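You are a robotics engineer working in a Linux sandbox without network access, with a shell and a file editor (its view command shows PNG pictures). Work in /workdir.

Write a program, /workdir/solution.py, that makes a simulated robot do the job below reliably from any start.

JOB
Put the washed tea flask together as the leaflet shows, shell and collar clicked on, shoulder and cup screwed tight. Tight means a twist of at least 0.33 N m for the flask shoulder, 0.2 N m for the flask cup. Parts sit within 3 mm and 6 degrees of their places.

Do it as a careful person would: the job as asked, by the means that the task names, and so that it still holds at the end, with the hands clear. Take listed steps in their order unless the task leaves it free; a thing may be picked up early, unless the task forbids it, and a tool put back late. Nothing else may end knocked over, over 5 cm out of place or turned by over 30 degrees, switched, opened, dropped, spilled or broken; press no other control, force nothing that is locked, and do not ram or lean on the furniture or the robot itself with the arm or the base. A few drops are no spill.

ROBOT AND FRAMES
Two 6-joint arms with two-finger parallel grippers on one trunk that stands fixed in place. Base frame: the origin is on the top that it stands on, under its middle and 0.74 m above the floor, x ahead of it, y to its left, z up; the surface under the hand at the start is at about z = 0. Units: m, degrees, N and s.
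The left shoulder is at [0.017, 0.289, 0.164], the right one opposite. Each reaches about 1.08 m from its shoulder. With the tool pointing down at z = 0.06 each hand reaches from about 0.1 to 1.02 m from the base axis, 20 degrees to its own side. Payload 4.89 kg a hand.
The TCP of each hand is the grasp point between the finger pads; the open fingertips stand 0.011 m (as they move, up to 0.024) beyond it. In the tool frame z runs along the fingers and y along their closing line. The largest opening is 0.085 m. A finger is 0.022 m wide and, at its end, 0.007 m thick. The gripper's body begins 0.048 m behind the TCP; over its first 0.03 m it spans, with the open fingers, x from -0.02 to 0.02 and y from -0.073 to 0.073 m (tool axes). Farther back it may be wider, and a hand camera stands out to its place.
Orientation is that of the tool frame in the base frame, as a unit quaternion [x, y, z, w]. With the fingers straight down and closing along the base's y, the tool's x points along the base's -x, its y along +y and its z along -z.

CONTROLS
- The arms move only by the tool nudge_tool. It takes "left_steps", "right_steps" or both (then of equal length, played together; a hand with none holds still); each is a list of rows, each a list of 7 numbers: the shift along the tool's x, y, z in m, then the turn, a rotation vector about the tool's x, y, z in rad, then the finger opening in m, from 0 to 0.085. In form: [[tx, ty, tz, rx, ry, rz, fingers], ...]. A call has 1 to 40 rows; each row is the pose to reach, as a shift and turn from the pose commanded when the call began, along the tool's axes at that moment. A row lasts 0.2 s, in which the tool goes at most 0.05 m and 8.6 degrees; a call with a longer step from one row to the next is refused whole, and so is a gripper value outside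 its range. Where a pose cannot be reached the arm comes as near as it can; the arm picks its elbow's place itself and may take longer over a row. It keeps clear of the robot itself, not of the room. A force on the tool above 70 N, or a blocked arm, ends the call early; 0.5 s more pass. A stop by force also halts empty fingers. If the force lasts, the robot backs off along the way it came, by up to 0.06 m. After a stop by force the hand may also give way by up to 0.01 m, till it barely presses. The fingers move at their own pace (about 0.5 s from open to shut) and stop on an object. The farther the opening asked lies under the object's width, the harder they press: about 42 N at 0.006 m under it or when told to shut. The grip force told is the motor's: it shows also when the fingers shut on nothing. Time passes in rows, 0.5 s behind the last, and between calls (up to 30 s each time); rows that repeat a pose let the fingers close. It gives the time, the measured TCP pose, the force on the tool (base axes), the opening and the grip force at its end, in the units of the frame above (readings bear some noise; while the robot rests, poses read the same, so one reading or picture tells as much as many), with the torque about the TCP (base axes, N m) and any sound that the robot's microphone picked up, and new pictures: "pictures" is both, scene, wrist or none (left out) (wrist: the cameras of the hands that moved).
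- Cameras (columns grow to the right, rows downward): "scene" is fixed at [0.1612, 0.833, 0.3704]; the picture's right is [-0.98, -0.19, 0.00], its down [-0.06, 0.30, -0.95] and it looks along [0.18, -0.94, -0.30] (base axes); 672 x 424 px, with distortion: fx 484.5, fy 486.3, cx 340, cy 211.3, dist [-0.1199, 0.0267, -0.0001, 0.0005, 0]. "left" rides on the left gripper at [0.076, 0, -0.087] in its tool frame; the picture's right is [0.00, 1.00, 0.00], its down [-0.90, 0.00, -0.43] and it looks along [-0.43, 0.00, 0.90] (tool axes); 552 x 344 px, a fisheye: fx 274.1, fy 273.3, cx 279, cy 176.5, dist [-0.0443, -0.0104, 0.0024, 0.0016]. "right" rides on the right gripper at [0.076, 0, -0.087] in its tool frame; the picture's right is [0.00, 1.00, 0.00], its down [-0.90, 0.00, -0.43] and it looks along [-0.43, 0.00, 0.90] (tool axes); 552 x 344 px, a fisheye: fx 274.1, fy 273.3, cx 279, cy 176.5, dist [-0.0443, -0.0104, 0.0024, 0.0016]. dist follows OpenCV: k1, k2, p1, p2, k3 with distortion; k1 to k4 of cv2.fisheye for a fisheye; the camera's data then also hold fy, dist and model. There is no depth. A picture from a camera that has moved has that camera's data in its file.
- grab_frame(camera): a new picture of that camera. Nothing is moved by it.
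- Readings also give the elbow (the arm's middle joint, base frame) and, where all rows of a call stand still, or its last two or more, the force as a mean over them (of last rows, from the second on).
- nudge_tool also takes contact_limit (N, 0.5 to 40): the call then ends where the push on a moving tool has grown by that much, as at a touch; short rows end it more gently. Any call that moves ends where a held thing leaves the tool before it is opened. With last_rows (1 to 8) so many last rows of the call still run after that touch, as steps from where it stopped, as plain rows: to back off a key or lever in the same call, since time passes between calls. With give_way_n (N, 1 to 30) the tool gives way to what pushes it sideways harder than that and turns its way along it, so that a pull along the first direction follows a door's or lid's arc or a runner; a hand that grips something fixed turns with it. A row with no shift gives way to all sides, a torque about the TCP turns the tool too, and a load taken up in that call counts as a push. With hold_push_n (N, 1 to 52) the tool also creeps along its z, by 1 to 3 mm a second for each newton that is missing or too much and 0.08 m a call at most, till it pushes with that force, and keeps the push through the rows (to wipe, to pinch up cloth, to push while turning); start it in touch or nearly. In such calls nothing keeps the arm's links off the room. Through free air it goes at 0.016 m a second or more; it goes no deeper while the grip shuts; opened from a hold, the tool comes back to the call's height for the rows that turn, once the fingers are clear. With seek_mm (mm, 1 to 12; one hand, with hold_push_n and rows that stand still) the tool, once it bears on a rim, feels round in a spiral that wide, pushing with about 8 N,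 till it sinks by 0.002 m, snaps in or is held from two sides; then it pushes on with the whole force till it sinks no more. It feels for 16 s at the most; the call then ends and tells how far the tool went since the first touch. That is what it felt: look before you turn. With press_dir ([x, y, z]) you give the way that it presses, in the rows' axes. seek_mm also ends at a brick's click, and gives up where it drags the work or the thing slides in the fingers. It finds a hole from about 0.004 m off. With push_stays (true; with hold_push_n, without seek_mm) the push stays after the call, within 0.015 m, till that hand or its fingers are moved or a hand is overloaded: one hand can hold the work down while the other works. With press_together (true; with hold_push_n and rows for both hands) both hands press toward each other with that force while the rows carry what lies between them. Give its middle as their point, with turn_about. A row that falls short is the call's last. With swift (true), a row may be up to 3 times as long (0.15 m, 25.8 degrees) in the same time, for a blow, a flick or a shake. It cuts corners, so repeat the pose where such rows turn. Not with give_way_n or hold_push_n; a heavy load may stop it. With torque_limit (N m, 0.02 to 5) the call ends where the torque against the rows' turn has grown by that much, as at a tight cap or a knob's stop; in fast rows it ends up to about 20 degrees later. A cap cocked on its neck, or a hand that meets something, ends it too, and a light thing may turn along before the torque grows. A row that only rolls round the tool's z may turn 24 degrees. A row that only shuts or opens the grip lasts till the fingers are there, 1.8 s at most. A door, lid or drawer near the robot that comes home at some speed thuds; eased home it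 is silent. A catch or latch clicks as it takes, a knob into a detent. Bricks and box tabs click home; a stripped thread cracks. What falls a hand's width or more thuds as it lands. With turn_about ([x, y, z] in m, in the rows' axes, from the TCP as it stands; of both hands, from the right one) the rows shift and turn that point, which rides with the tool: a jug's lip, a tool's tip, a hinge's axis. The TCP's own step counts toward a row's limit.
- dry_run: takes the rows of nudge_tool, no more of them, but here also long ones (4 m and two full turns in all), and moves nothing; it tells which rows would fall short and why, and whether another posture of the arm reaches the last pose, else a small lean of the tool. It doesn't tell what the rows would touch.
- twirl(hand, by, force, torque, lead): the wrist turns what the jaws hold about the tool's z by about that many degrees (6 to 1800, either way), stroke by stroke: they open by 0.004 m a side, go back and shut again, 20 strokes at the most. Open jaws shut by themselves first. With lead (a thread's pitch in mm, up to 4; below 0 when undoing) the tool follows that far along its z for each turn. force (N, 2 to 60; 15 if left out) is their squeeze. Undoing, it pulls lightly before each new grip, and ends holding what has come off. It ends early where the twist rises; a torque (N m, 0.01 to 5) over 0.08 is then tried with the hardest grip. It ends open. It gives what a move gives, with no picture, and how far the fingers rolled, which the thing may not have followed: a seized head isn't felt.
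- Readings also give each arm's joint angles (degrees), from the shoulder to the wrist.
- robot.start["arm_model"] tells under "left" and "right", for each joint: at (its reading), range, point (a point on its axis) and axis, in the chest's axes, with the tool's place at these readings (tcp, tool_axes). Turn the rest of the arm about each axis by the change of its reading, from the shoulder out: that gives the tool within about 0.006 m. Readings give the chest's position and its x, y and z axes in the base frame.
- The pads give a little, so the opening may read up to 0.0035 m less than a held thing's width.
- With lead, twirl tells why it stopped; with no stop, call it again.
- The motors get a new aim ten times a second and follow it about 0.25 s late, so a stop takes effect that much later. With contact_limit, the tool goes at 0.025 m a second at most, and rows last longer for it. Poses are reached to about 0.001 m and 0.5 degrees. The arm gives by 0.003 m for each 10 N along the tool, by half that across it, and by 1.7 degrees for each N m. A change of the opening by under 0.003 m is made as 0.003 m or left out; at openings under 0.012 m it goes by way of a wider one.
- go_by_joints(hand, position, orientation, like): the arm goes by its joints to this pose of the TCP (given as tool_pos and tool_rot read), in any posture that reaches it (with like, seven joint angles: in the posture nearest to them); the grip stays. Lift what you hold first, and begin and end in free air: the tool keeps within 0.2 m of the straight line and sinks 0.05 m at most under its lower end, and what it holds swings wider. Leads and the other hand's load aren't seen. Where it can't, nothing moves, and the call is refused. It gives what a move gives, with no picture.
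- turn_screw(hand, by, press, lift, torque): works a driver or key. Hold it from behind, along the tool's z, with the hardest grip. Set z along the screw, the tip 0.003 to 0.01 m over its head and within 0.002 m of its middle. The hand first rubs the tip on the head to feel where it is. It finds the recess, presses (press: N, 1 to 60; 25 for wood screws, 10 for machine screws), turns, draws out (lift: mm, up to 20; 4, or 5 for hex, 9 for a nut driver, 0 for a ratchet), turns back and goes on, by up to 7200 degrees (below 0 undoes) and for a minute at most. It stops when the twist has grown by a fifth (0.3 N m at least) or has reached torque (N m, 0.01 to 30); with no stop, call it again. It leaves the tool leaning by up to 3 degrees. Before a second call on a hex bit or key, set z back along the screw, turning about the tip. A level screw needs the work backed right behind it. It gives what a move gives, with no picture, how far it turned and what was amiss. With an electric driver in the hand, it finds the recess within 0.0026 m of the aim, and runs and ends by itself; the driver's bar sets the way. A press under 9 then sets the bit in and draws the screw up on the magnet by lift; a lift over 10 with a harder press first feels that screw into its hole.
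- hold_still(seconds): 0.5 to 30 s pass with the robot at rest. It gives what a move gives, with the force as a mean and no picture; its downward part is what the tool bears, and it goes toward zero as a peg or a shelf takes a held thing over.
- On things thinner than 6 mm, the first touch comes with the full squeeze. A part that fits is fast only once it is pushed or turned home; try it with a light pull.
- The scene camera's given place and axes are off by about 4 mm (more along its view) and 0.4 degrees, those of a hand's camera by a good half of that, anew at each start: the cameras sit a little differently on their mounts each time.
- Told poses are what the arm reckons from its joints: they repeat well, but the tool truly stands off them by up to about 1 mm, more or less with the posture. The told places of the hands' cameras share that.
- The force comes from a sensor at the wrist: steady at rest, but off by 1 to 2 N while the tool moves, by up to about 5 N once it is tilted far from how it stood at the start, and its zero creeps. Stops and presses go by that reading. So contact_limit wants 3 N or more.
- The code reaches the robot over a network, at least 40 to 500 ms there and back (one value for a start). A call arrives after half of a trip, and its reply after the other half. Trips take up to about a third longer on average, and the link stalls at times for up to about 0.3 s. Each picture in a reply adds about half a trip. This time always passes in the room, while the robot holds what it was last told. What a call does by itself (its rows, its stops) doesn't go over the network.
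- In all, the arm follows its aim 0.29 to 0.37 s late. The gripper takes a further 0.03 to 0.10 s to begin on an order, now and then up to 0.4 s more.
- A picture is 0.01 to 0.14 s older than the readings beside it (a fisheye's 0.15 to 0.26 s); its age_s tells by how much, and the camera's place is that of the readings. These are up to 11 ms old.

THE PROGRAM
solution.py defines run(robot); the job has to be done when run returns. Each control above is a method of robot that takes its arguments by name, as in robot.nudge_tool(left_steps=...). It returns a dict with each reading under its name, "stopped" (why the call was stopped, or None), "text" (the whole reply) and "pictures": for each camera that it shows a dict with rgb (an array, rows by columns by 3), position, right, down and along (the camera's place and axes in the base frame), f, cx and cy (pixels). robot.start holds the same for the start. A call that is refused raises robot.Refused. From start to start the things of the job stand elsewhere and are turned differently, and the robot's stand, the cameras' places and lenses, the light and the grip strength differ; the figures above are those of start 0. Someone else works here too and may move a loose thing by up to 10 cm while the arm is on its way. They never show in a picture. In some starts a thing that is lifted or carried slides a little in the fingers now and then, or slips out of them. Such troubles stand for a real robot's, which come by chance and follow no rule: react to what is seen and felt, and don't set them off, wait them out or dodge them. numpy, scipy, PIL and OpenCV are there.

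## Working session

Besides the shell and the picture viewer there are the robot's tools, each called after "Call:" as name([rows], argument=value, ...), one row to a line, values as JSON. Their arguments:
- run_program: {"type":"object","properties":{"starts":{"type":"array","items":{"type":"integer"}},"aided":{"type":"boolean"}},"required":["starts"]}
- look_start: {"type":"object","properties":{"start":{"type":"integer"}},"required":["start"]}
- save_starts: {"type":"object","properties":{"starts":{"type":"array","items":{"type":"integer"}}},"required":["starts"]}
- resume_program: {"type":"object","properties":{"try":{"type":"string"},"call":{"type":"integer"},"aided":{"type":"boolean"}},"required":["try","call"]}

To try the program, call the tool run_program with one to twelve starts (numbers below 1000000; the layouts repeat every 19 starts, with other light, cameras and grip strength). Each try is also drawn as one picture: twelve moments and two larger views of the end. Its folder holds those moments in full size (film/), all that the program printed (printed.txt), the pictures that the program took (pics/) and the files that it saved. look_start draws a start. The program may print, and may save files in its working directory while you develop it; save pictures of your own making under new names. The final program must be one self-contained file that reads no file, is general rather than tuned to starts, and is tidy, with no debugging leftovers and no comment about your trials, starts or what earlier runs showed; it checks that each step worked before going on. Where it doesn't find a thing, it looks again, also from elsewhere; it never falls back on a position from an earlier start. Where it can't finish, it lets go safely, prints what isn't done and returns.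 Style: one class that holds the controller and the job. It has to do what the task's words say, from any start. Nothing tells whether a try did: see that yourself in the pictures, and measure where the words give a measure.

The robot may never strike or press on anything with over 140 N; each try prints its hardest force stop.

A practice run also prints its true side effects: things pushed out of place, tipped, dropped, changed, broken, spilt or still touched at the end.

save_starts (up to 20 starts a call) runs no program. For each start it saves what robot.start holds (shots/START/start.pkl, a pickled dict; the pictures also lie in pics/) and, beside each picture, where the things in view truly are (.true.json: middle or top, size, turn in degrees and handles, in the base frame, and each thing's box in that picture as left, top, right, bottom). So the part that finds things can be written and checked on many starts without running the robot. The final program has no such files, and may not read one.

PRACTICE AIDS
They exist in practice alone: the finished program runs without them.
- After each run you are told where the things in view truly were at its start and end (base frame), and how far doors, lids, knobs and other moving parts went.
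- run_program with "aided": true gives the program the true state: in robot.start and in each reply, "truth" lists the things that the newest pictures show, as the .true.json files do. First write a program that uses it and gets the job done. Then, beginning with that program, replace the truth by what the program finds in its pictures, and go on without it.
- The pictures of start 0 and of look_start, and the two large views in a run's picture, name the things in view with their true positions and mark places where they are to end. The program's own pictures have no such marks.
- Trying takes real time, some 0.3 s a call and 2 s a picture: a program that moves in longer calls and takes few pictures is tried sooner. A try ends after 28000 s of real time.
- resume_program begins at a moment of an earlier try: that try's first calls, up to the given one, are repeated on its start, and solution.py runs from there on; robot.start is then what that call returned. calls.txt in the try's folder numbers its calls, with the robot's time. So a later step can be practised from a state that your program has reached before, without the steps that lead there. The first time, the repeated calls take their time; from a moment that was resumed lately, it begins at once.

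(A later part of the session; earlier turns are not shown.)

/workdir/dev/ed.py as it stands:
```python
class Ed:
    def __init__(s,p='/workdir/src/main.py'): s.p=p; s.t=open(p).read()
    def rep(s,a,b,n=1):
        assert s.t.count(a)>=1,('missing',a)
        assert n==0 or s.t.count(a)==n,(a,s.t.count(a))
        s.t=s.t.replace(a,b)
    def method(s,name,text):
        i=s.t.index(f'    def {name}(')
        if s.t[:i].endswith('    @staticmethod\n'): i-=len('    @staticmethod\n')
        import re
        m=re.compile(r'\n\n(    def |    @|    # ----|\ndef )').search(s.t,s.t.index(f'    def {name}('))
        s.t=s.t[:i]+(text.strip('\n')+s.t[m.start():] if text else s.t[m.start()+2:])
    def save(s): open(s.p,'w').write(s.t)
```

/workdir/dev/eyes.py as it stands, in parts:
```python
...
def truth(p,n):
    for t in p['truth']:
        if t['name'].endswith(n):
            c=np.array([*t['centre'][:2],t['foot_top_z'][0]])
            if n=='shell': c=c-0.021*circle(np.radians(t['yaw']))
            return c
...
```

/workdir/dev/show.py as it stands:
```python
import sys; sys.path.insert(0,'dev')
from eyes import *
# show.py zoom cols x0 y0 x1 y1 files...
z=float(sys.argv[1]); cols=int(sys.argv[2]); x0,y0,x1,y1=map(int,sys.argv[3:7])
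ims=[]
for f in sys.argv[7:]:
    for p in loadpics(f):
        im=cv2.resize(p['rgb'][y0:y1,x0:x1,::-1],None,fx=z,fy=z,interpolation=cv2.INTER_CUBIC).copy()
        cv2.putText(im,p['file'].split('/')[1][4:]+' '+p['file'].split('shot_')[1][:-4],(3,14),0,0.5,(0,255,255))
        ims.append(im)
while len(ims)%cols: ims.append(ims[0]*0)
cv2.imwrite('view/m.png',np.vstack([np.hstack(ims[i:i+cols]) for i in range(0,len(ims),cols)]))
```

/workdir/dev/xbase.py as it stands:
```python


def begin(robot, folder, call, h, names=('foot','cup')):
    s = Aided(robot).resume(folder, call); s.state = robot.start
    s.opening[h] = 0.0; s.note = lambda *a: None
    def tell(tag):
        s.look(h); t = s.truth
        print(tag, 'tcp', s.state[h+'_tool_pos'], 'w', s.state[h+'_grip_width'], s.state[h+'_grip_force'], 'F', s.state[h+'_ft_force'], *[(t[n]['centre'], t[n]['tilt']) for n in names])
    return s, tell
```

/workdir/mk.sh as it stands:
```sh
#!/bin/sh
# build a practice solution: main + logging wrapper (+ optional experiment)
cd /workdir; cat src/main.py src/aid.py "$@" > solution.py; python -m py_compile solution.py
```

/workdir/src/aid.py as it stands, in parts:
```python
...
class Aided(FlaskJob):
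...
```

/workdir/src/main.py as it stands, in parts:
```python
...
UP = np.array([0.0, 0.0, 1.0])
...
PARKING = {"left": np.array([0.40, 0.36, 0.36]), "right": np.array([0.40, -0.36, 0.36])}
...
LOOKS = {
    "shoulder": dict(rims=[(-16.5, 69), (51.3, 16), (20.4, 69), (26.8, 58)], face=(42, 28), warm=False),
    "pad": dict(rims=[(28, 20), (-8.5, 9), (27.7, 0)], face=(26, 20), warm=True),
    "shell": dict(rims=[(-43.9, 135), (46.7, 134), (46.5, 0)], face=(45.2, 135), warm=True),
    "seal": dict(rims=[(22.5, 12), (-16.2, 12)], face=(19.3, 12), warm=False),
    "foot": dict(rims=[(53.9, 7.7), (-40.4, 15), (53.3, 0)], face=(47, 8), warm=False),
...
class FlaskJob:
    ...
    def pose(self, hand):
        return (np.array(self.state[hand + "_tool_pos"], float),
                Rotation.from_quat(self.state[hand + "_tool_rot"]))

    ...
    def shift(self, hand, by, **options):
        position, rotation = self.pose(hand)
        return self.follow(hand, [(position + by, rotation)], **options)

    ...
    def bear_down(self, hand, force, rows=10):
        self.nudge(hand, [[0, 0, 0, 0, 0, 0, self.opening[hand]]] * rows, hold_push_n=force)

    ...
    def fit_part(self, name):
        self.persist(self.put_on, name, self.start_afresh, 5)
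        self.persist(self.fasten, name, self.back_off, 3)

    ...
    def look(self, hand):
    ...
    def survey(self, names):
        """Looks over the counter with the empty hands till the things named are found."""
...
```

View /workdir/view/m.png

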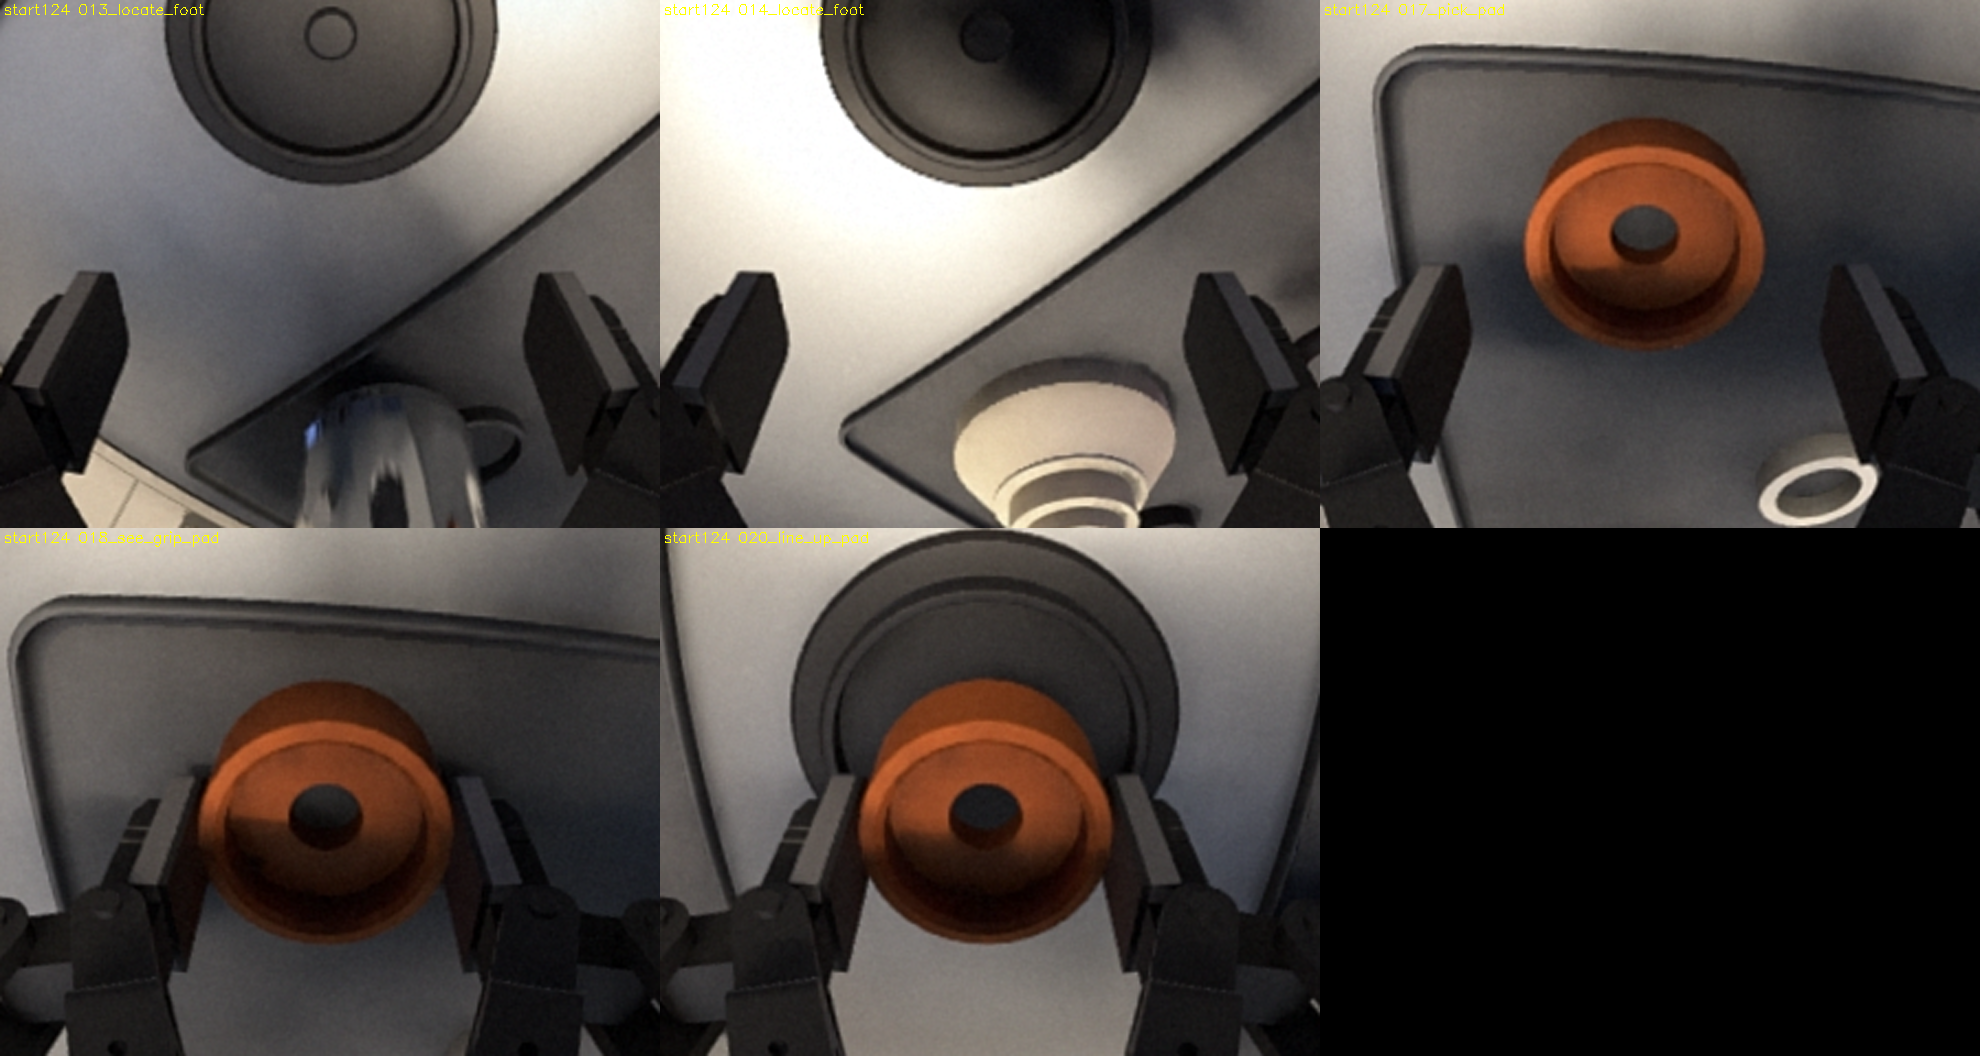

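```bash
cd /workdir && cat dev/lay.py && python dev/lay.py 2>&1 | head -30 | cut -c1-220; cat dev/eyes.py | head -90; cat dev/prof.py
```

```text
import json,pickle,numpy as np,cv2
ims=[]
for s in range(19):
    d=pickle.load(open(f'shots/{s}/start.pkl','rb'))
    T={}
    for c in ['scene','left','right']:
        for t in json.load(open(f'shots/{s}/pics/000_{c}.true.json'))['things']:
            T[(t['name'],tuple(t['centre']))]=t
    print('== start',s,'scene',d['pictures']['scene']['position'],d['pictures']['scene']['rgb'].shape,d['pictures']['scene']['f'],'L',d['left_tool_pos'],'R',d['right_tool_pos'],d['chest position'], d['pictures']['left']['rgb'].shape, d['pictures']['left']['f'],d['pictures']['left']['model'])
    print('   ','; '.join(f"{t['name'].split()[-1]} {t['centre'][0]:.3f} {t['centre'][1]:.3f} {t['centre'][2]:.3f} y{t['yaw']:.0f}"+(f" T{t['tilt']}" if t['tilt'] else '') for t in T.values()))
    im=d['pictures']['scene']['rgb'][:,:,::-1].copy()
    im=cv2.resize(im,(672,424))
    cv2.putText(im,str(s),(10,30),0,1,(0,255,255),2)
    ims.append(im)
ims.append(ims[0]*0)
for k in range(0,20,6):
    a=ims[k:k+6]
    while len(a)<6:a.append(ims[0]*0)
    cv2.imwrite(f'view/sc{k//6}.png',np.vstack([np.hstack(a[i:i+2]) for i in (0,2,4)]))
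== start 0 scene [0.1612 0.833  0.3704] (424, 672, 3) 484.5 L [0.5482, 0.1193, 0.2688] R [0.5957, -0.3809, 0.3424] [0.0001, 0.0001, 0.164] (344, 552, 3) 274.1 fisheye
    foot 0.287 -0.057 0.010 y-96; pad 0.260 0.115 0.014 y-90; liner 0.457 -0.023 0.093 y5; seal 0.341 0.320 0.010 y156; strainer 0.337 0.239 0.035 y-88; cork 0.387 0.253 0.020 y-75; shell 0.397 -0.238 0.072 y-81; shoulde
== start 1 scene [0.0464 0.0263 1.0515] (424, 672, 3) 409.7 L [0.5609, -0.0048, 0.3338] R [0.5901, -0.4461, 0.2592] [-0.0001, 0.0, 0.1641] (344, 552, 3) 274.1 fisheye
    foot 0.288 -0.080 0.010 y175; pad 0.250 0.067 0.014 y-88; liner 0.365 0.051 0.097 y125; seal 0.418 0.287 0.010 y88; strainer 0.311 0.169 0.035 y60; cork 0.311 0.230 0.020 y79; shell 0.398 -0.286 0.072 y-33; shoulder 
== start 2 scene [ 0.0164 -0.7308  0.5388] (424, 672, 3) 500.8 L [0.5119, 0.3561, 0.2763] R [0.5467, -0.1272, 0.2676] [-0.0, -0.0, 0.1641] (344, 552, 3) 274.1 fisheye
    foot 0.350 0.068 0.010 y-95; pad 0.371 0.197 0.014 y92; liner 0.495 0.210 0.097 y96; seal 0.489 0.326 0.010 y78; strainer 0.301 0.421 0.035 y-77; cork 0.378 0.372 0.020 y7; shell 0.430 -0.122 0.072 y-1; shoulder 0.29
== start 3 scene [0.0896 0.7451 0.5332] (424, 672, 3) 412.5 L [0.542, 0.1462, 0.3321] R [0.5335, -0.3093, 0.3496] [0.0, -0.0, 0.1639] (344, 552, 3) 274.1 fisheye
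    foot 0.251 -0.074 0.010 y-86; pad 0.192 0.072 0.014 y10; liner 0.315 0.130 0.097 y48; seal 0.190 0.288 0.010 y132; strainer 0.264 0.290 0.035 y53; cork 0.191 0.216 0.020 y-164; shell 0.394 -0.225 0.072 y-158; shoulde
== start 4 scene [ 0.1586 -0.8341  0.4484] (424, 672, 3) 500.4 L [0.5166, 0.2184, 0.3337] R [0.6189, -0.3568, 0.2527] [0.0002, 0.0001, 0.1639] (344, 552, 3) 274.1 fisheye
    foot 0.355 0.022 0.010 y-94; pad 0.310 0.165 0.014 y-90; liner 0.517 0.025 0.093 y-62; seal 0.504 0.261 0.010 y159; strainer 0.369 0.247 0.035 y-14; cork 0.387 0.310 0.020 y-115; shell 0.468 -0.145 0.072 y173; should
== start 5 scene [-0.0095 -0.7542  0.4275] (424, 672, 3) 490.2 L [0.5204, 0.2101, 0.2817] R [0.4889, -0.2751, 0.253] [-0.0, -0.0001, 0.164] (344, 552, 3) 274.1 fisheye
    foot 0.371 0.005 0.010 y-110; pad 0.344 0.129 0.014 y-19; liner 0.514 0.124 0.097 y-58; seal 0.365 0.263 0.010 y24; strainer 0.479 0.278 0.035 y-45; cork 0.417 0.379 0.020 y39; shell 0.442 -0.200 0.072 y-56; shoulder
== start 6 scene [ 0.0143 -1.1098  0.5831] (424, 672, 3) 516.8 L [0.5594, 0.3759, 0.2863] R [0.5511, -0.1033, 0.3339] [0.0001, 0.0, 0.164] (344, 552, 3) 274.1 fisheye
    foot 0.336 0.054 0.010 y-90; pad 0.325 0.189 0.014 y-40; liner 0.472 0.059 0.093 y-87; seal 0.474 0.440 0.010 y173; strainer 0.294 0.448 0.035 y-26; cork 0.367 0.309 0.020 y-42; shell 0.462 -0.107 0.072 y-136; should
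== start 7 scene [ 0.1365 -0.8655  0.424 ] (424, 672, 3) 507.3 L [0.6501, 0.2377, 0.258] R [0.6128, -0.3466, 0.2667] [0.0001, -0.0, 0.1641] (344, 552, 3) 274.1 fisheye
    foot 0.354 -0.024 0.010 y-92; pad 0.270 0.110 0.014 y-79; liner 0.503 -0.040 0.093 y113; seal 0.366 0.346 0.010 y-83; strainer 0.445 0.338 0.035 y26; cork 0.323 0.232 0.020 y-42; shell 0.434 -0.250 0.072 y-99; should
== start 8 scene [0.1623 0.715  0.5049] (424, 672, 3) 472.4 L [0.5715, 0.1832, 0.2597] R [0.5697, -0.4392, 0.266] [-0.0001, -0.0, 0.1638] (344, 552, 3) 274.1 fisheye
    foot 0.340 -0.083 0.010 y-88; pad 0.314 0.036 0.014 y25; liner 0.415 0.130 0.097 y125; seal 0.314 0.139 0.010 y81; strainer 0.472 0.234 0.035 y158; cork 0.412 0.257 0.020 y-106; shell 0.432 -0.276 0.072 y-87; shoulde
== start 9 scene [0.0051 0.7862 0.4216] (424, 672, 3) 481.5 L [0.535, 0.1686, 0.2738] R [0.4964, -0.2629, 0.3102] [-0.0001, 0.0001, 0.164] (344, 552, 3) 274.1 fisheye
    foot 0.301 0.031 0.010 y-88; pad 0.341 0.163 0.014 y-165; liner 0.435 -0.015 0.093 y-1; seal 0.301 0.306 0.010 y-94; strainer 0.439 0.250 0.035 y89; cork 0.339 0.379 0.020 y-99; shell 0.444 -0.165 0.072 y70; shoulder
== start 10 scene [ 0.0957 -0.7611  0.5532] (424, 672, 3) 442.8 L [0.5085, 0.2368, 0.3378] R [0.6567, -0.2579, 0.2787] [0.0002, 0.0001, 0.164] (344, 552, 3) 274.1 fisheye
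    foot 0.318 0.003 0.010 y-79; pad 0.224 0.175 0.014 y175; liner 0.415 0.144 0.097 y-125; seal 0.329 0.246 0.010 y-52; strainer 0.369 0.399 0.035 y-132; cork 0.253 0.391 0.020 y98; shell 0.385 -0.183 0.072 y156; should
== start 11 scene [0.0549 0.0335 1.0764] (424, 672, 3) 422.1 L [0.5344, 0.1718, 0.2821] R [0.6437, -0.4755, 0.2653] [-0.0001, 0.0001, 0.1639] (344, 552, 3) 274.1 fisheye
    foot 0.297 -0.034 0.010 y-86; pad 0.261 0.085 0.014 y38; liner 0.470 -0.019 0.093 y-167; seal 0.260 0.270 0.010 y104; strainer 0.331 0.278 0.035 y-12; cork 0.436 0.220 0.020 y138; shell 0.428 -0.164 0.072 y98; should
== start 12 scene [-0.0128  0.6641  0.4127] (424, 672, 3) 487.6 L [0.4743, 0.023, 0.2849] R [0.6105, -0.4523, 0.2642] [-0.0, 0.0001, 0.164] (344, 552, 3) 274.1 fisheye
    foot 0.360 -0.072 0.010 y-95; pad 0.289 0.057 0.014 y-135; liner 0.504 -0.072 0.093 y-170; seal 0.342 0.150 0.010 y-90; strainer 0.357 0.240 0.035 y35; cork 0.288 0.240 0.020 y149; shell 0.424 -0.287 0.072 y-98; shou
== start 13 scene [0.156  0.823  0.4554] (424, 672, 3) 466.8 L [0.5787, 0.2565, 0.2903] R [0.589, -0.1733, 0.3249] [0.0, 0.0002, 0.164] (344, 552, 3) 274.1 fisheye
    foot 0.295 0.020 0.010 y-90; pad 0.260 0.165 0.014 y-90; liner 0.350 0.146 0.097 y-109; seal 0.378 0.342 0.010 y112; strainer 0.296 0.330 0.035 y25; cork 0.341 0.270 0.020 y1; shell 0.400 -0.171 0.072 y-90; shoulder 
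== start 14 scene [0.1514 0.9048 0.3959] (424, 672, 3) 463.8 L [0.6032, 0.408, 0.2507] R [0.54, -0.1525, 0.2535] [0.0001, 0.0, 0.164] (344, 552, 3) 274.1 fisheye
    foot 0.345 0.063 0.010 y-64; pad 0.296 0.223 0.014 y47; liner 0.481 0.196 0.097 y163; seal 0.386 0.331 0.010 y66; strainer 0.439 0.416 0.035 y-172; cork 0.302 0.453 0.020 y-85; shell 0.406 -0.138 0.072 y110; shoulder
import cv2, numpy as np, glob, pickle
from scipy.spatial.transform import Rotation
np.set_printoptions(linewidth=200,suppress=True,precision=2)
MM=1e-3; UP=np.array([0,0,1.])
def circle(a): return np.stack([np.cos(a),np.sin(a),0*a],-1)
def fingertip(w): return np.sqrt(0.0567**2-(w/2-0.0055)**2)-0.032
def loadpics(pat):
    out=[]
    for f in sorted(glob.glob(pat)):
        p=pickle.load(open(f,'rb')); p['file']=f
        p['rgb']=cv2.imdecode(p['rgb'],1)
        p['axes']=Rotation.from_matrix(np.stack([p['right'],p['down'],p['along']],1)).as_matrix()
        p['image']=cv2.GaussianBlur(p['rgb'].astype(np.float32),(0,0),0.6)
        p['tool']=(np.array(p['pos']),Rotation.from_quat(p['rot']))
        out.append(p)
    return out
def truth(p,n):
    for t in p['truth']:
        if t['name'].endswith(n):
            c=np.array([*t['centre'][:2],t['foot_top_z'][0]])
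            if n=='shell': c=c-0.021*circle(np.radians(t['yaw']))
            return c
def project(p,P,mount):
    l=(P-p['position'])@p['axes']-mount[:3]
    l=l-np.cross(mount[3:],l)
    r=np.hypot(l[...,0],l[...,1]); th=np.arctan2(r,l[...,2])
    s=th*np.polyval([*p['dist'][::-1],1],th*th)/np.maximum(r,1e-9)
    return l[...,:2]*s[...,None]*[p['f'],p['fy']]+[p['cx'],p['cy']]
def sample(img,uv):
    uv=uv.astype(np.float32)
    return cv2.remap(img,uv.reshape(len(uv),-1,2),None,cv2.INTER_CUBIC,borderMode=cv2.BORDER_REPLICATE).reshape(*uv.shape[:-1],-1)
CAM=np.array([0.076,0,-0.087])
def in_view(p,P,uv):
    h,w=p['image'].shape[:2]
    ok=(uv[...,0]>30)&(uv[...,0]<w-30)&(uv[...,1]>4)&(uv[...,1]<h-20)
    pos,rot=p['tool']
    ray=(P-pos)@rot.as_matrix()-CAM
    tip=fingertip(p['w'])
    for x in (0.013,0.0,-0.013):
        t=(x-CAM[0])/np.minimum(ray[...,0],-1e-6)
        y=np.abs(ray[...,1]*t)-p['w']/2; back=tip+0.003-CAM[2]-ray[...,2]*t
        ok&=~((t<1)&(back>0)&(((y>-0.003)&(y<0.013+0.6*back))|(back>0.045)))
    return ok
def unhidden(p,circles,pts,place,rot):
    """pts: (circle, sector, 3) in the part's own axes; circles: (r (negative for inner), z)"""
    eye=rot.inv().apply(p['position']-place)
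    ok=np.ones(pts.shape[:2],bool)
    for r,z in circles:
        t=(z-pts[...,2])/(eye[2]-pts[...,2])
        rr=np.linalg.norm(pts[...,:2]+t[...,None]*(eye[:2]-pts[...,:2]),axis=-1)
        same=(circles[:,0]*r>0)[:,None]
        ok&=~(same&(t>1e-6)&(rr*np.sign(r)<r+0.0007))
    return ok
SEC=24
ANG=(np.arange(SEC)[:,None]+np.linspace(-0.4,0.4,5))*2*np.pi/SEC
def edges(p,circles,place,rot,mount,reach):
    own=np.abs(circles[:,0])[:,None,None,None]*circle(ANG)+circles[:,1][:,None,None,None]*UP
    M=rot.as_matrix()
    P=own@M.T+place
    uv=project(p,P,mount)
    tg=project(p,P+1e-4*circle(ANG+np.pi/2)@M.T,mount)-uv
    n=tg[...,::-1]*[1,-1]/np.linalg.norm(tg,axis=-1,keepdims=True)
    s=np.arange(-reach-1,reach+1.01,0.25)
    prof=sample(p['image'],uv[...,None,:]+s[:,None]*n[...,None,:]).mean(2)
    g=np.linalg.norm(prof[...,4:,:]-prof[...,:-4,:],axis=-1); s=s[3:-3]
    a,b,c=g[...,:-2],g[...,1:-1],g[...,2:]
    merit=b*(b>=a)*(b>=c)*np.exp(-0.5*(s/reach)**2*2)
    k=merit.argmax(-1)[...,None]
    a,b,c,m=(np.take_along_axis(v,k,-1)[...,0] for v in (a,b,c,merit))
    off=s[k[...,0]]+0.125*(a-c)/np.minimum(a-2*b+c,-1e-6)
    strength=b/np.sqrt(prof.mean((-1,-2))+20)
    wgt=(m>0)*strength**2/(strength**2+0.6**2)
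    ok=in_view(p,P,uv).all(2)&unhidden(p,circles,own[:,:,2],place,rot)
    idx=np.nonzero(ok)
    return dict(own=own[:,:,2][ok],at=(uv[:,:,2]+off[...,None]*n[:,:,2])[ok],normal=n[:,:,2][ok],weight=wgt[ok],circle=idx[0],sector=idx[1])
C={'seal':[(22.5,12),(-16.15,12)],
'pad':[(28,20),(-23.5,20),(28,0)],
'cork':[(16.4,31)],
'strainer':[(15.7,62),(-12.7,62)],
'foot':[(54,0),(54,7),(43,19),(-40,19)],
'collar':[(26,16),(-23.5,16),(24.5,0),(-21.3,0)],
'shoulder':[(-16.5,69),(21,69),(26.8,58),(51,16)],
'cup':[(26,69),(30.5,0)],
'shell':[(-44,135),(46.5,135)],
'liner':[(15.7,185),(-12.7,185),(37,133)]}
import sys; sys.path.insert(0,'dev')
from fit import *
from scipy.optimize import least_squares
C={'left':np.r_[np.array([0.8,0.41,3.06])*1e-3,np.radians([-0.35,0.32,-0.04])],'right':np.r_[np.array([2.1,0.67,-0.93])*1e-3,np.radians([0.1,0.22,0.11])]}
OFF={'left':np.array([0.65,-0.15,0.75])*1e-3,'right':np.array([-1.0,0.3,0.14])*1e-3}
def side(p,c,z0,rm,zm,res):
    """picture warped on the upright plane through the axis that faces the camera"""
    v=c-p['position'][:2]; v/=np.linalg.norm(v)
    return warp(p,[c[0],c[1],z0+zm/2],[v[1],-v[0],0],[0,0,-1],int(2.3*rm/res),int(zm*1.3/res),res)
M={'seal':[(22.5,12),(16.15,12),(22.5,0),(16.15,0)],
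'pad':[(28,20),(23.5,20),(23.5,9),(8.3,9),(28,0)],
'cork':[(16.4,31),(16.4,16),(12,0)],
'strainer':[(15.7,62),(12.7,62),(15.7,41),(11.5,0)],
'foot':[(54,0),(54,7),(43.5,10),(43,19),(40,19),(40,10),(7,19),(7,10)],
'collar':[(26,16),(23.5,16),(24.5,0),(21.3,0)],
'shoulder':[(16.5,69),(21,69),(21,58),(26.8,58),(26.8,44),(31.5,44),(51,16),(51,0)],
'cup':[(26,69),(27.5,67),(30.5,42),(30.5,0)],
'shell':[(44,135),(47,135),(47,0),(47,113),(47,12)],
'liner':[(15.7,185),(12.7,185),(15.7,157),(22,157),(37,133),(37,30),(22,0)]}
if __name__=='__main__':
  ims=[]
  for h,n,size in (('left','pad',110),('left','cork',80),('left','strainer',120),('left','foot',190),('right','collar',95),('right','shoulder',170),('right','cup',150),('right','shell',240),('left','liner',250)):
    P=load(f'runs/009_start6/shot*_{h}_{n}[5678].pkl') or load(f'runs/009_start6/shot*_{h}_{n}[1-4].pkl')
    p=corrected(P[-1],C[h]); c,z0,t=truth(p,n)
    k=int(round(700/size))
    ims.append(cv2.resize(overlay(p,c+OFF[h][:2],np.array(M[n])*1e-3,z0+OFF[h][2],size,k,zc=t['centre'][2]),(640,640),interpolation=cv2.INTER_LINEAR))
  save('a',ims[:4],2); save('b',ims[4:8],2)
```

```bash
cd /workdir && cp src/main.py src/main_v2.py && python - <<'E'
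import sys; sys.path.insert(0,'dev')
from ed import Ed
e=Ed()
e.rep('''    "pad": dict(radius=28, height=20, seat=10, entry=20, rest=14,
                width=56, squeeze=8, depth=13, press=(46, 4)),''','''    "pad": dict(radius=28, height=20, seat=10, entry=20, rest=10,
                wall=24.4, width=6.5, squeeze=7, depth=7, press=(46, 4)),''')
e.rep('''upright_only = name == "seal"''','''upright_only = "squeeze" in part''')
e.save()
E
cat > dev/x2.py <<'E'
def run(robot):
    s = Aided(robot)
    for hand in PARKING:
        s.shift(hand, max(0.36 - s.pose(hand)[0][2], 0.001) * UP)
    s.survey(list(LOOKS))
    s.fit_part('pad'); s.look(s.hand)
    print(s.truth['foot']['centre'], s.truth['pad']['centre'], s.truth['pad']['tilt'])
E
./mk.sh dev/x2.py
```

```text
(no output)
```

Call:
run_program(starts=[124,121,115], aided=true)

```text
start 124: the program crashed; ended at 1509 s after 1000 calls; force stops 0; side effects: teaflask pad is still touched; picture: runs/035_start124/film.png
truly, at the start (base frame, m): flask foot middle [0.318, 0.003, 0.01], turned -79.0 degrees; liner pad middle [0.224, 0.175, 0.014], turned 175.0 degrees; flask liner middle [0.415, 0.144, 0.097], turned -125.0 degrees; neck seal middle [0.329, 0.246, 0.01], turned -52.0 degrees; tea strainer middle [0.369, 0.399, 0.035], turned -132.0 degrees; flask cork middle [0.253, 0.391, 0.02], turned 98.0 degrees; flask shell middle [0.385, -0.183, 0.072], turned 156.0 degrees; flask shoulder middle [0.221, -0.159, 0.039], turned -91.0 degrees; pouring collar middle [0.203, -0.274, 0.012], turned -91.0 degrees; flask cup middle [0.296, -0.354, 0.039], turned -179.0 degrees; tea flask leaflet middle [0.641, 0.003, 0.133], turned -88.0 degrees; grey draining tray middle [0.35, 0.265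, 0.007], turned -90.0 degrees; grey draining tray middle [0.304, -0.246, 0.006], turned -91.0 degrees
truly, at the end (base frame, m): flask foot middle [0.319, 0.003, 0.01], turned -79.0 degrees; liner pad middle [0.32, 0.001, 0.028], turned 167.0 degrees; flask liner middle [0.415, 0.144, 0.097], turned -124.0 degrees; neck seal middle [0.329, 0.246, 0.01], turned -52.0 degrees; tea strainer middle [0.369, 0.399, 0.035], turned -132.0 degrees; flask cork middle [0.253, 0.391, 0.02], turned 98.0 degrees; flask shell middle [0.385, -0.183, 0.072], turned 156.0 degrees; flask shoulder middle [0.221, -0.159, 0.039], turned -91.0 degrees; pouring collar middle [0.203, -0.274, 0.012], turned -91.0 degrees; flask cup middle [0.296, -0.354, 0.039], turned -179.0 degrees; grey draining tray middle [0.304, -0.246, 0.006], turned -91.0 degrees; grey draining tray middle [0.35, 0.265, 0.007], turned -90.0 degrees; tea flask leaflet middle [0.641, 0.003, 0.133], turned -88.0 degrees
[298.6] TROUBLE the pad does not go in
[300.4] TRUTH pad [0.32, 0.001, 0.028] tilt 4
[318.8] MOVED pad [0.32, 0.001, 0.028] -> [0.225, 0.174, 0.014] tilt 0 (survey_)
[600.7] TROUBLE the pad does not go in
[602.5] TRUTH pad [0.32, 0.001, 0.028] tilt 4
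[621.1] MOVED pad [0.32, 0.001, 0.028] -> [0.224, 0.174, 0.014] tilt 0 (survey_)
[906.7] TROUBLE the pad does not go in
[908.6] TRUTH pad [0.32, 0.002, 0.028] tilt 6
[927.0] MOVED pad [0.32, 0.002, 0.028] -> [0.225, 0.174, 0.014] tilt 0 (survey_)
[1208.4] TROUBLE the pad does not go in
[1210.2] TRUTH pad [0.32, 0.001, 0.028] tilt 3
[1228.8] MOVED pad [0.32, 0.001, 0.028] -> [0.225, 0.175, 0.014] tilt 0 (survey_)
[1508.1] TROUBLE the pad does not go in
Traceback (most recent call last):
  File "solution.py", line 1056, in run
    s.fit_part('pad'); s.look(s.hand)
    ~~~~~~~~~~^^^^^^^
  File "solution.py", line 1047, in fit_part
    super().fit_part(name)
    ~~~~~~~~~~~~~~~~^^^^^^
  File "solution.py", line 575, in fit_part
    self.persist(self.put_on, name, self.start_afresh, 5)
    ~~~~~~~~~~~~^^^^^^^^^^^^^^^^^^^^^^^^^^^^^^^^^^^^^^^^^
  File "solution.py", line 568, in persist
    return step(name)
  File "solution.py", line 542, in put_on
    self.set_in(self.hand, name)
    ~~~~~~~~~~~^^^^^^^^^^^^^^^^^
  File "solution.py", line 451, in set_in
    raise RuntimeError(f"the {name} does not go in")
RuntimeError: the pad does not go in

start 121: the program crashed; ended at 1415 s after 992 calls; force stops 0; side effects: teaflask pad is still touched; picture: runs/035_start121/film.png
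truly, at the start (base frame, m): flask foot middle [0.354, -0.024, 0.01], turned -92.0 degrees; liner pad middle [0.27, 0.11, 0.014], turned -79.0 degrees; flask liner middle [0.503, -0.04, 0.093], turned 113.0 degrees; neck seal middle [0.366, 0.346, 0.01], turned -83.0 degrees; tea strainer middle [0.445, 0.338, 0.035], turned 26.0 degrees; flask cork middle [0.323, 0.232, 0.02], turned -42.0 degrees; flask shell middle [0.434, -0.25, 0.072], turned -99.0 degrees; flask shoulder middle [0.305, -0.199, 0.039], turned -99.0 degrees; pouring collar middle [0.273, -0.31, 0.012], turned -99.0 degrees; flask cup middle [0.441, -0.407, 0.039], turned 70.0 degrees; tea flask leaflet middle [0.69, -0.037, 0.133], turned -90.0 degrees; grey draining tray middle [0.4, 0.215, 0.007], turned -90.0 degrees; grey draining tray middle [0.377, -0.296, 0.006], turned -99.0 degrees
truly, at the end (base frame, m): flask foot middle [0.354, -0.024, 0.01], turned -92.0 degrees; liner pad middle [0.356, -0.026, 0.028], turned -78.0 degrees; flask liner middle [0.503, -0.04, 0.093], turned 113.0 degrees; neck seal middle [0.366, 0.346, 0.01], turned -83.0 degrees; tea strainer middle [0.445, 0.338, 0.035], turned 26.0 degrees; flask cork middle [0.323, 0.232, 0.02], turned -42.0 degrees; flask shell middle [0.434, -0.25, 0.072], turned -99.0 degrees; flask shoulder middle [0.305, -0.199, 0.039], turned -99.0 degrees; pouring collar middle [0.273, -0.31, 0.012], turned -99.0 degrees; flask cup middle [0.441, -0.407, 0.039], turned 70.0 degrees; grey draining tray middle [0.377, -0.296, 0.006], turned -99.0 degrees; grey draining tray middle [0.4, 0.215, 0.007], turned -90.0 degrees; tea flask leaflet middle [0.69, -0.037, 0.133], turned -90.0 degrees
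[221.8] SLID pad 2.0
[275.0] SLID pad 2.0
[275.0] TROUBLE the pad does not go in
[276.4] TRUTH pad [0.356, -0.025, 0.028] tilt 4
[294.2] MOVED pad [0.356, -0.025, 0.028] -> [0.269, 0.11, 0.014] tilt 0 (survey_)
[560.9] TROUBLE the pad does not go in
[562.5] TRUTH pad [0.355, -0.025, 0.028] tilt 5
[580.4] MOVED pad [0.355, -0.025, 0.028] -> [0.27, 0.11, 0.014] tilt 0 (survey_)
[748.2] SLID pad 2.0
[757.1] SLID pad 2.0
[784.4] SLID pad 2.4
[793.3] SLID pad 2.4
[802.4] SLID pad 2.4
[811.4] SLID pad 2.4
[820.2] SLID pad 2.4
[838.3] SLID pad 2.0
[847.2] TROUBLE the pad does not go in
[848.7] TRUTH pad [0.355, -0.026, 0.028] tilt 5
[866.4] MOVED pad [0.355, -0.026, 0.028] -> [0.269, 0.111, 0.014] tilt 0 (survey_)
[1066.7] SLID pad 2.0
[1075.9] SLID pad 2.0
[1085.0] SLID pad 2.0
[1130.1] SLID pad 2.0
[1130.1] TROUBLE the pad does not go in
[1131.6] TRUTH pad [0.356, -0.026, 0.028] tilt 5
[1149.2] MOVED pad [0.356, -0.026, 0.028] -> [0.269, 0.111, 0.014] tilt 0 (survey_)
[1414.6] TROUBLE the pad does not go in
Traceback (most recent call last):
  File "solution.py", line 1056, in run
    s.fit_part('pad'); s.look(s.hand)
    ~~~~~~~~~~^^^^^^^
  File "solution.py", line 1047, in fit_part
    super().fit_part(name)
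    ~~~~~~~~~~~~~~~~^^^^^^
  File "solution.py", line 575, in fit_part
    self.persist(self.put_on, name, self.start_afresh, 5)
    ~~~~~~~~~~~~^^^^^^^^^^^^^^^^^^^^^^^^^^^^^^^^^^^^^^^^^
  File "solution.py", line 568, in persist
    return step(name)
  File "solution.py", line 542, in put_on
    self.set_in(self.hand, name)
    ~~~~~~~~~~~^^^^^^^^^^^^^^^^^
  File "solution.py", line 451, in set_in
    raise RuntimeError(f"the {name} does not go in")
RuntimeError: the pad does not go in

start 115: the program crashed; ended at 1751 s after 992 calls; force stops 0; side effects: teaflask pad is still touched; picture: runs/035_start115/film.png
truly, at the start (base frame, m): flask foot middle [0.288, -0.08, 0.01], turned 175.0 degrees; liner pad middle [0.25, 0.067, 0.014], turned -88.0 degrees; flask liner middle [0.365, 0.051, 0.097], turned 125.0 degrees; neck seal middle [0.418, 0.287, 0.01], turned 88.0 degrees; tea strainer middle [0.311, 0.169, 0.035], turned 60.0 degrees; flask cork middle [0.311, 0.23, 0.02], turned 79.0 degrees; flask shell middle [0.398, -0.286, 0.072], turned -33.0 degrees; flask shoulder middle [0.236, -0.264, 0.039], turned -87.0 degrees; pouring collar middle [0.227, -0.38, 0.012], turned -87.0 degrees; flask cup middle [0.334, -0.434, 0.039], turned -67.0 degrees; tea flask leaflet middle [0.63, -0.15, 0.133], turned -90.0 degrees; grey draining tray middle [0.325, -0.345, 0.006], turned -87.0 degrees; grey draining tray middle [0.337, 0.17, 0.007], turned -88.0 degrees
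truly, at the end (base frame, m): flask foot middle [0.289, -0.081, 0.01], turned 175.0 degrees; liner pad middle [0.291, -0.083, 0.028], turned -85.0 degrees; flask liner middle [0.365, 0.051, 0.097], turned 125.0 degrees; neck seal middle [0.418, 0.287, 0.01], turned 88.0 degrees; tea strainer middle [0.311, 0.169, 0.035], turned 60.0 degrees; flask cork middle [0.311, 0.23, 0.02], turned 79.0 degrees; flask shell middle [0.398, -0.286, 0.072], turned -33.0 degrees; flask shoulder middle [0.236, -0.264, 0.039], turned -87.0 degrees; pouring collar middle [0.227, -0.38, 0.012], turned -87.0 degrees; flask cup middle [0.334, -0.434, 0.039], turned -67.0 degrees; grey draining tray middle [0.325, -0.345, 0.006], turned -87.0 degrees; grey draining tray middle [0.337, 0.17, 0.007], turned -88.0 degrees; tea flask leaflet middle [0.63, -0.15, 0.133], turned -90.0 degrees
[345.2] TROUBLE the pad does not go in
[347.5] TRUTH pad [0.29, -0.083, 0.028] tilt 2
[368.3] MOVED pad [0.29, -0.083, 0.028] -> [0.249, 0.067, 0.014] tilt 0 (survey_)
[693.6] TROUBLE the pad does not go in
[695.9] TRUTH pad [0.29, -0.083, 0.028] tilt 2
[716.8] MOVED pad [0.29, -0.083, 0.028] -> [0.248, 0.067, 0.014] tilt 0 (survey_)
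[966.3] SLID pad 2.0
[1046.4] TROUBLE the pad does not go in
[1048.6] TRUTH pad [0.291, -0.081, 0.028] tilt 2
[1069.3] MOVED pad [0.291, -0.081, 0.028] -> [0.249, 0.067, 0.014] tilt 0 (survey_)
[1399.8] TROUBLE the pad does not go in
[1402.0] TRUTH pad [0.291, -0.082, 0.028] tilt 2
[1422.6] MOVED pad [0.291, -0.082, 0.028] -> [0.25, 0.066, 0.014] tilt 0 (survey_)
[1750.0] TROUBLE the pad does not go in
Traceback (most recent call last):
  File "solution.py", line 1056, in run
    s.fit_part('pad'); s.look(s.hand)
    ~~~~~~~~~~^^^^^^^
  File "solution.py", line 1047, in fit_part
    super().fit_part(name)
    ~~~~~~~~~~~~~~~~^^^^^^
  File "solution.py", line 575, in fit_part
    self.persist(self.put_on, name, self.start_afresh, 5)
    ~~~~~~~~~~~~^^^^^^^^^^^^^^^^^^^^^^^^^^^^^^^^^^^^^^^^^
  File "solution.py", line 568, in persist
    return step(name)
  File "solution.py", line 542, in put_on
    self.set_in(self.hand, name)
    ~~~~~~~~~~~^^^^^^^^^^^^^^^^^
  File "solution.py", line 451, in set_in
    raise RuntimeError(f"the {name} does not go in")
RuntimeError: the pad does not go in
```

```bash
cd /workdir; for s in 124 121 115; do grep -E 'pad (stops|true)|in hand' runs/035_start$s/log.txt | head -14 | cut -c1-130; echo; done;  python dev/show.py 2.2 3 130 90 430 330 'runs/035_start124/shot_01[8]*' 'runs/035_start124/shot_02[01]*' 'runs/035_start121/shot_01[8]*' 'runs/035_start121/shot_02[01]*'
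```

```text
[141.9] in hand flat pad [-0.3 -0.1  0. ] support 0.22
[141.9] held pad true-believed [-0.7 -0.3  0. ] tilt 1 w 0.0064 gf 35.3
[152.7] held pad true-believed [ 0.  -0.4  0.3] tilt 1 w 0.0064 gf 35.1
[160.6] pad stops 6.9 mm over its rest, off [ 0.3 -0.1]
[161.8] held pad true-believed [-0.4 -0.8  0.6] tilt 2 w 0.0064 gf 35.1
[170.3] pad stops 6.7 mm over its rest, off [ 1.2 -0.1]
[171.5] held pad true-believed [-0.1  0.1 -0.1] tilt 3 w 0.0064 gf 34.6
[179.9] pad stops 5.9 mm over its rest, off [0.5 1.2]
[181.1] held pad true-believed [-0.5 -0.2  0.7] tilt 3 w 0.0064 gf 34.7
[189.6] pad stops 6.7 mm over its rest, off [-0.7  1. ]
[190.8] held pad true-believed [-0.4  0.   1.6] tilt 3 w 0.0064 gf 35.2
[199.2] pad stops 7.4 mm over its rest, off [-1.5 -0.2]
[200.4] held pad true-believed [ 0.3 -0.8  0.3] tilt 3 w 0.0064 gf 34.7
[208.8] pad stops 6.4 mm over its rest, off [-0.8 -0.4]

[133.4] in hand flat pad [ 0.1 -0.3 -0. ] support 0.18
[133.4] held pad true-believed [ 0.2  0.5 -0. ] tilt 1 w 0.0064 gf 31.7
[143.2] held pad true-believed [0.1 0.2 0.1] tilt 1 w 0.0064 gf 30.6
[150.4] pad stops 7.3 mm over its rest, off [-0.1 -0.3]
[151.6] held pad true-believed [0.8 0.3 0.2] tilt 2 w 0.0064 gf 30.8
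[159.4] pad stops 7.0 mm over its rest, off [ 1.6 -0.3]
[160.6] held pad true-believed [0.5 0.2 0.8] tilt 2 w 0.0064 gf 31.2
[168.4] pad stops 7.5 mm over its rest, off [0.6 1.1]
[169.6] held pad true-believed [ 0.6 -0.1  2.1] tilt 3 w 0.0067 gf 31.5
[177.6] pad stops 7.4 mm over its rest, off [-0.7  0.3]
[178.8] held pad true-believed [0.2 0.8 1.5] tilt 3 w 0.0067 gf 31.0
[186.9] pad stops 7.5 mm over its rest, off [-0.9 -0.6]
[188.0] held pad true-believed [-0.1  0.6  1.6] tilt 4 w 0.0067 gf 31.2
[196.1] pad stops 7.5 mm over its rest, off [-0.1 -2.1]

[159.6] in hand flat pad [-0.5 -0.2  0. ] support 0.16
[159.6] held pad true-believed [ 0.7  0.1 -0. ] tilt 3 w 0.0064 gf 41.9
[174.1] held pad true-believed [0.4 0.7 0.1] tilt 2 w 0.0064 gf 41.4
[183.4] pad stops 7.1 mm over its rest, off [0.1 0.8]
[184.8] held pad true-believed [ 0.8 -0.   0. ] tilt 2 w 0.0064 gf 42.2
[195.0] pad stops 6.7 mm over its rest, off [1.1 0.1]
[196.4] held pad true-believed [-0.   0.5  0.7] tilt 3 w 0.0064 gf 42.4
[206.3] pad stops 6.9 mm over its rest, off [0.6 0.3]
[207.7] held pad true-believed [ 0.3  0.4 -0. ] tilt 2 w 0.0064 gf 42.3
[217.8] pad stops 6.8 mm over its rest, off [-0.2  1.3]
[219.2] held pad true-believed [ 1.   0.5 -0. ] tilt 3 w 0.0064 gf 42.0
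[229.3] pad stops 6.1 mm over its rest, off [-0.9  0.7]
[230.7] held pad true-believed [0.4 0.1 0. ] tilt 2 w 0.0064 gf 41.7
[240.8] pad stops 6.8 mm over its rest, off [-0.4 -1.2]
```

View /workdir/view/m.png

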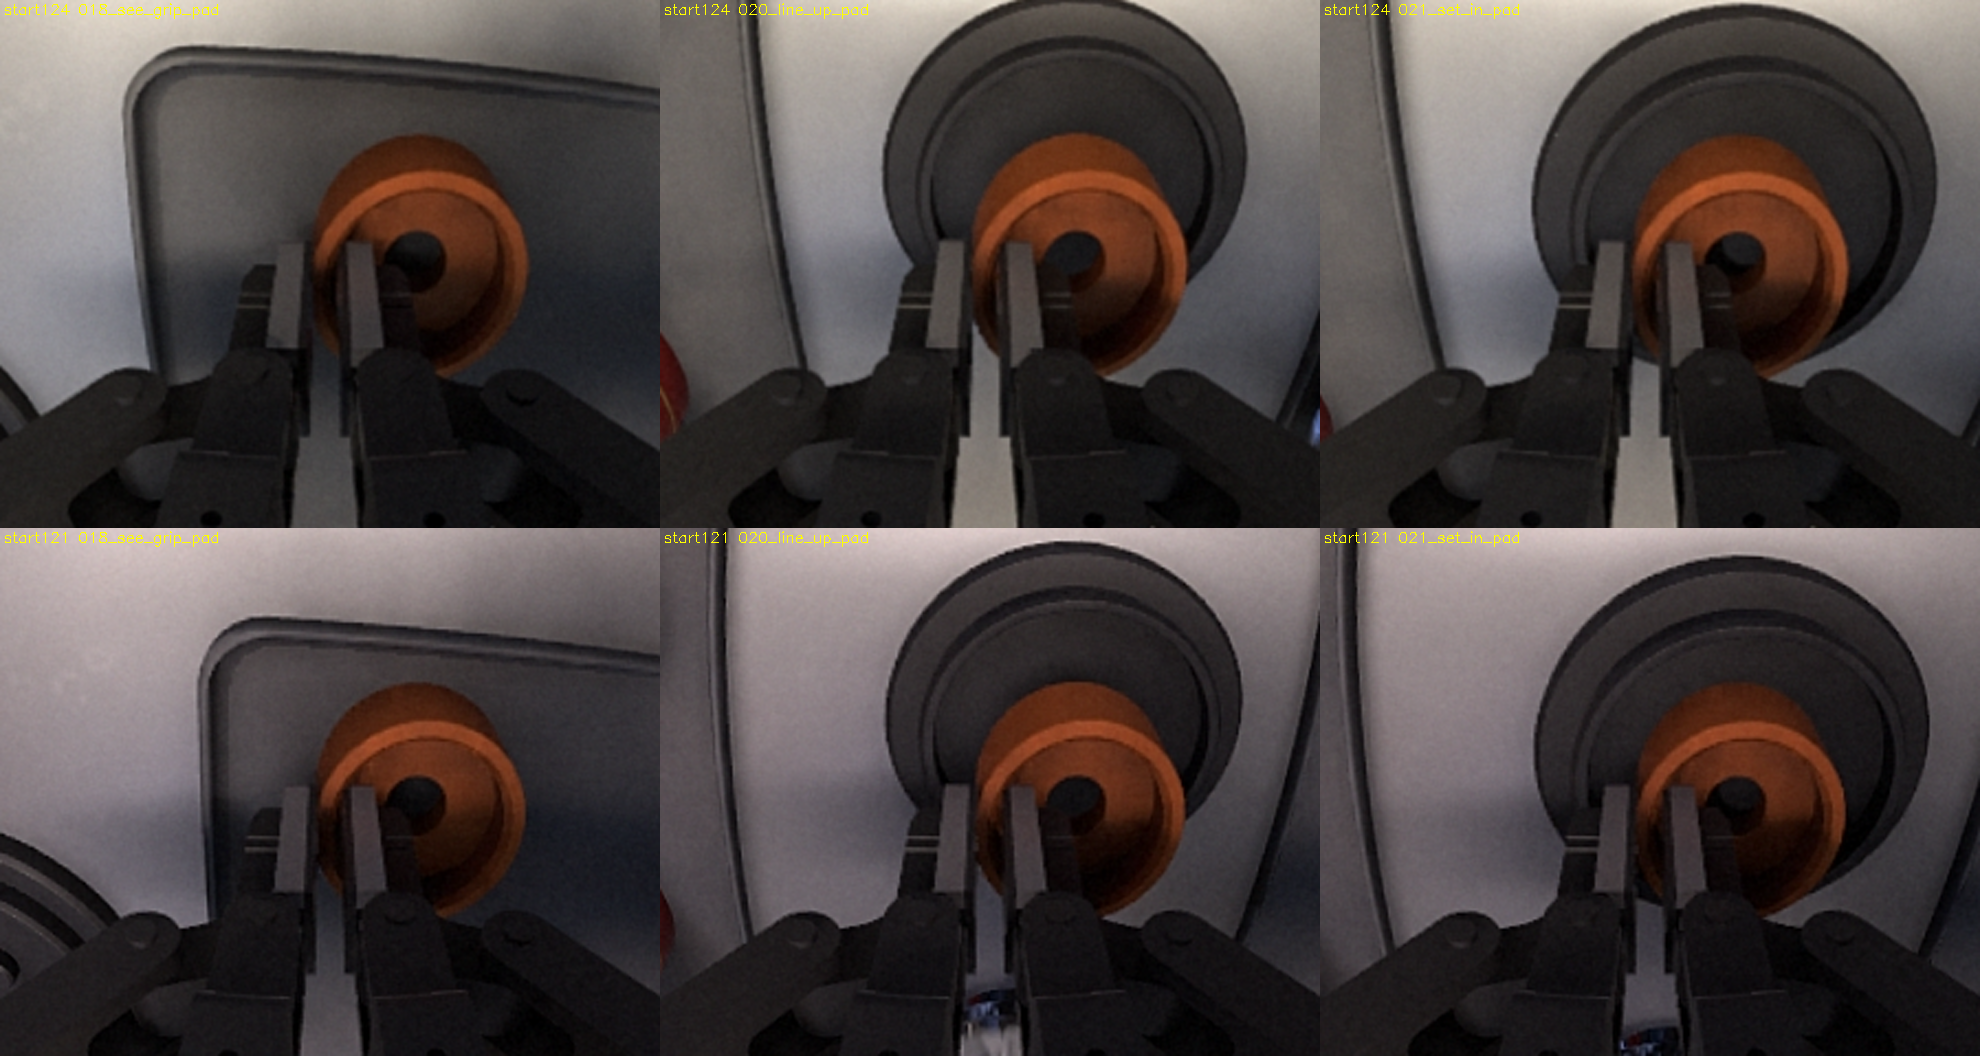

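```bash
cd /workdir && sed -n 78,90p runs/035_start124/calls.txt; ls runs/035_start124/state*; cat > dev/x1.py <<'E'
def run(robot):
    h = 'left'; s, tell = begin(robot, '035_start124', 42, h, ('foot','pad'))
    tell('start')
    for f in (3, 6, 10, 16):
        s.bear_down(h, f, 6); tell(f)
E
./mk.sh dev/xbase.py dev/x1.py
```

```text
78 152.7 s hold_still
79 152.9 s grab_frame
80 154.6 s nudge_tool
81 155.9 s nudge_tool
82 157.2 s nudge_tool
83 159.3 s nudge_tool
84 160.6 s nudge_tool
85 161.8 s hold_still
86 162.0 s grab_frame
87 163.6 s nudge_tool
88 164.9 s nudge_tool
89 166.2 s nudge_tool
90 167.4 s nudge_tool
runs/035_start124/state_201.pkl
runs/035_start124/state_401.pkl
runs/035_start124/state_42.pkl
runs/035_start124/state_601.pkl
runs/035_start124/state_802.pkl
```

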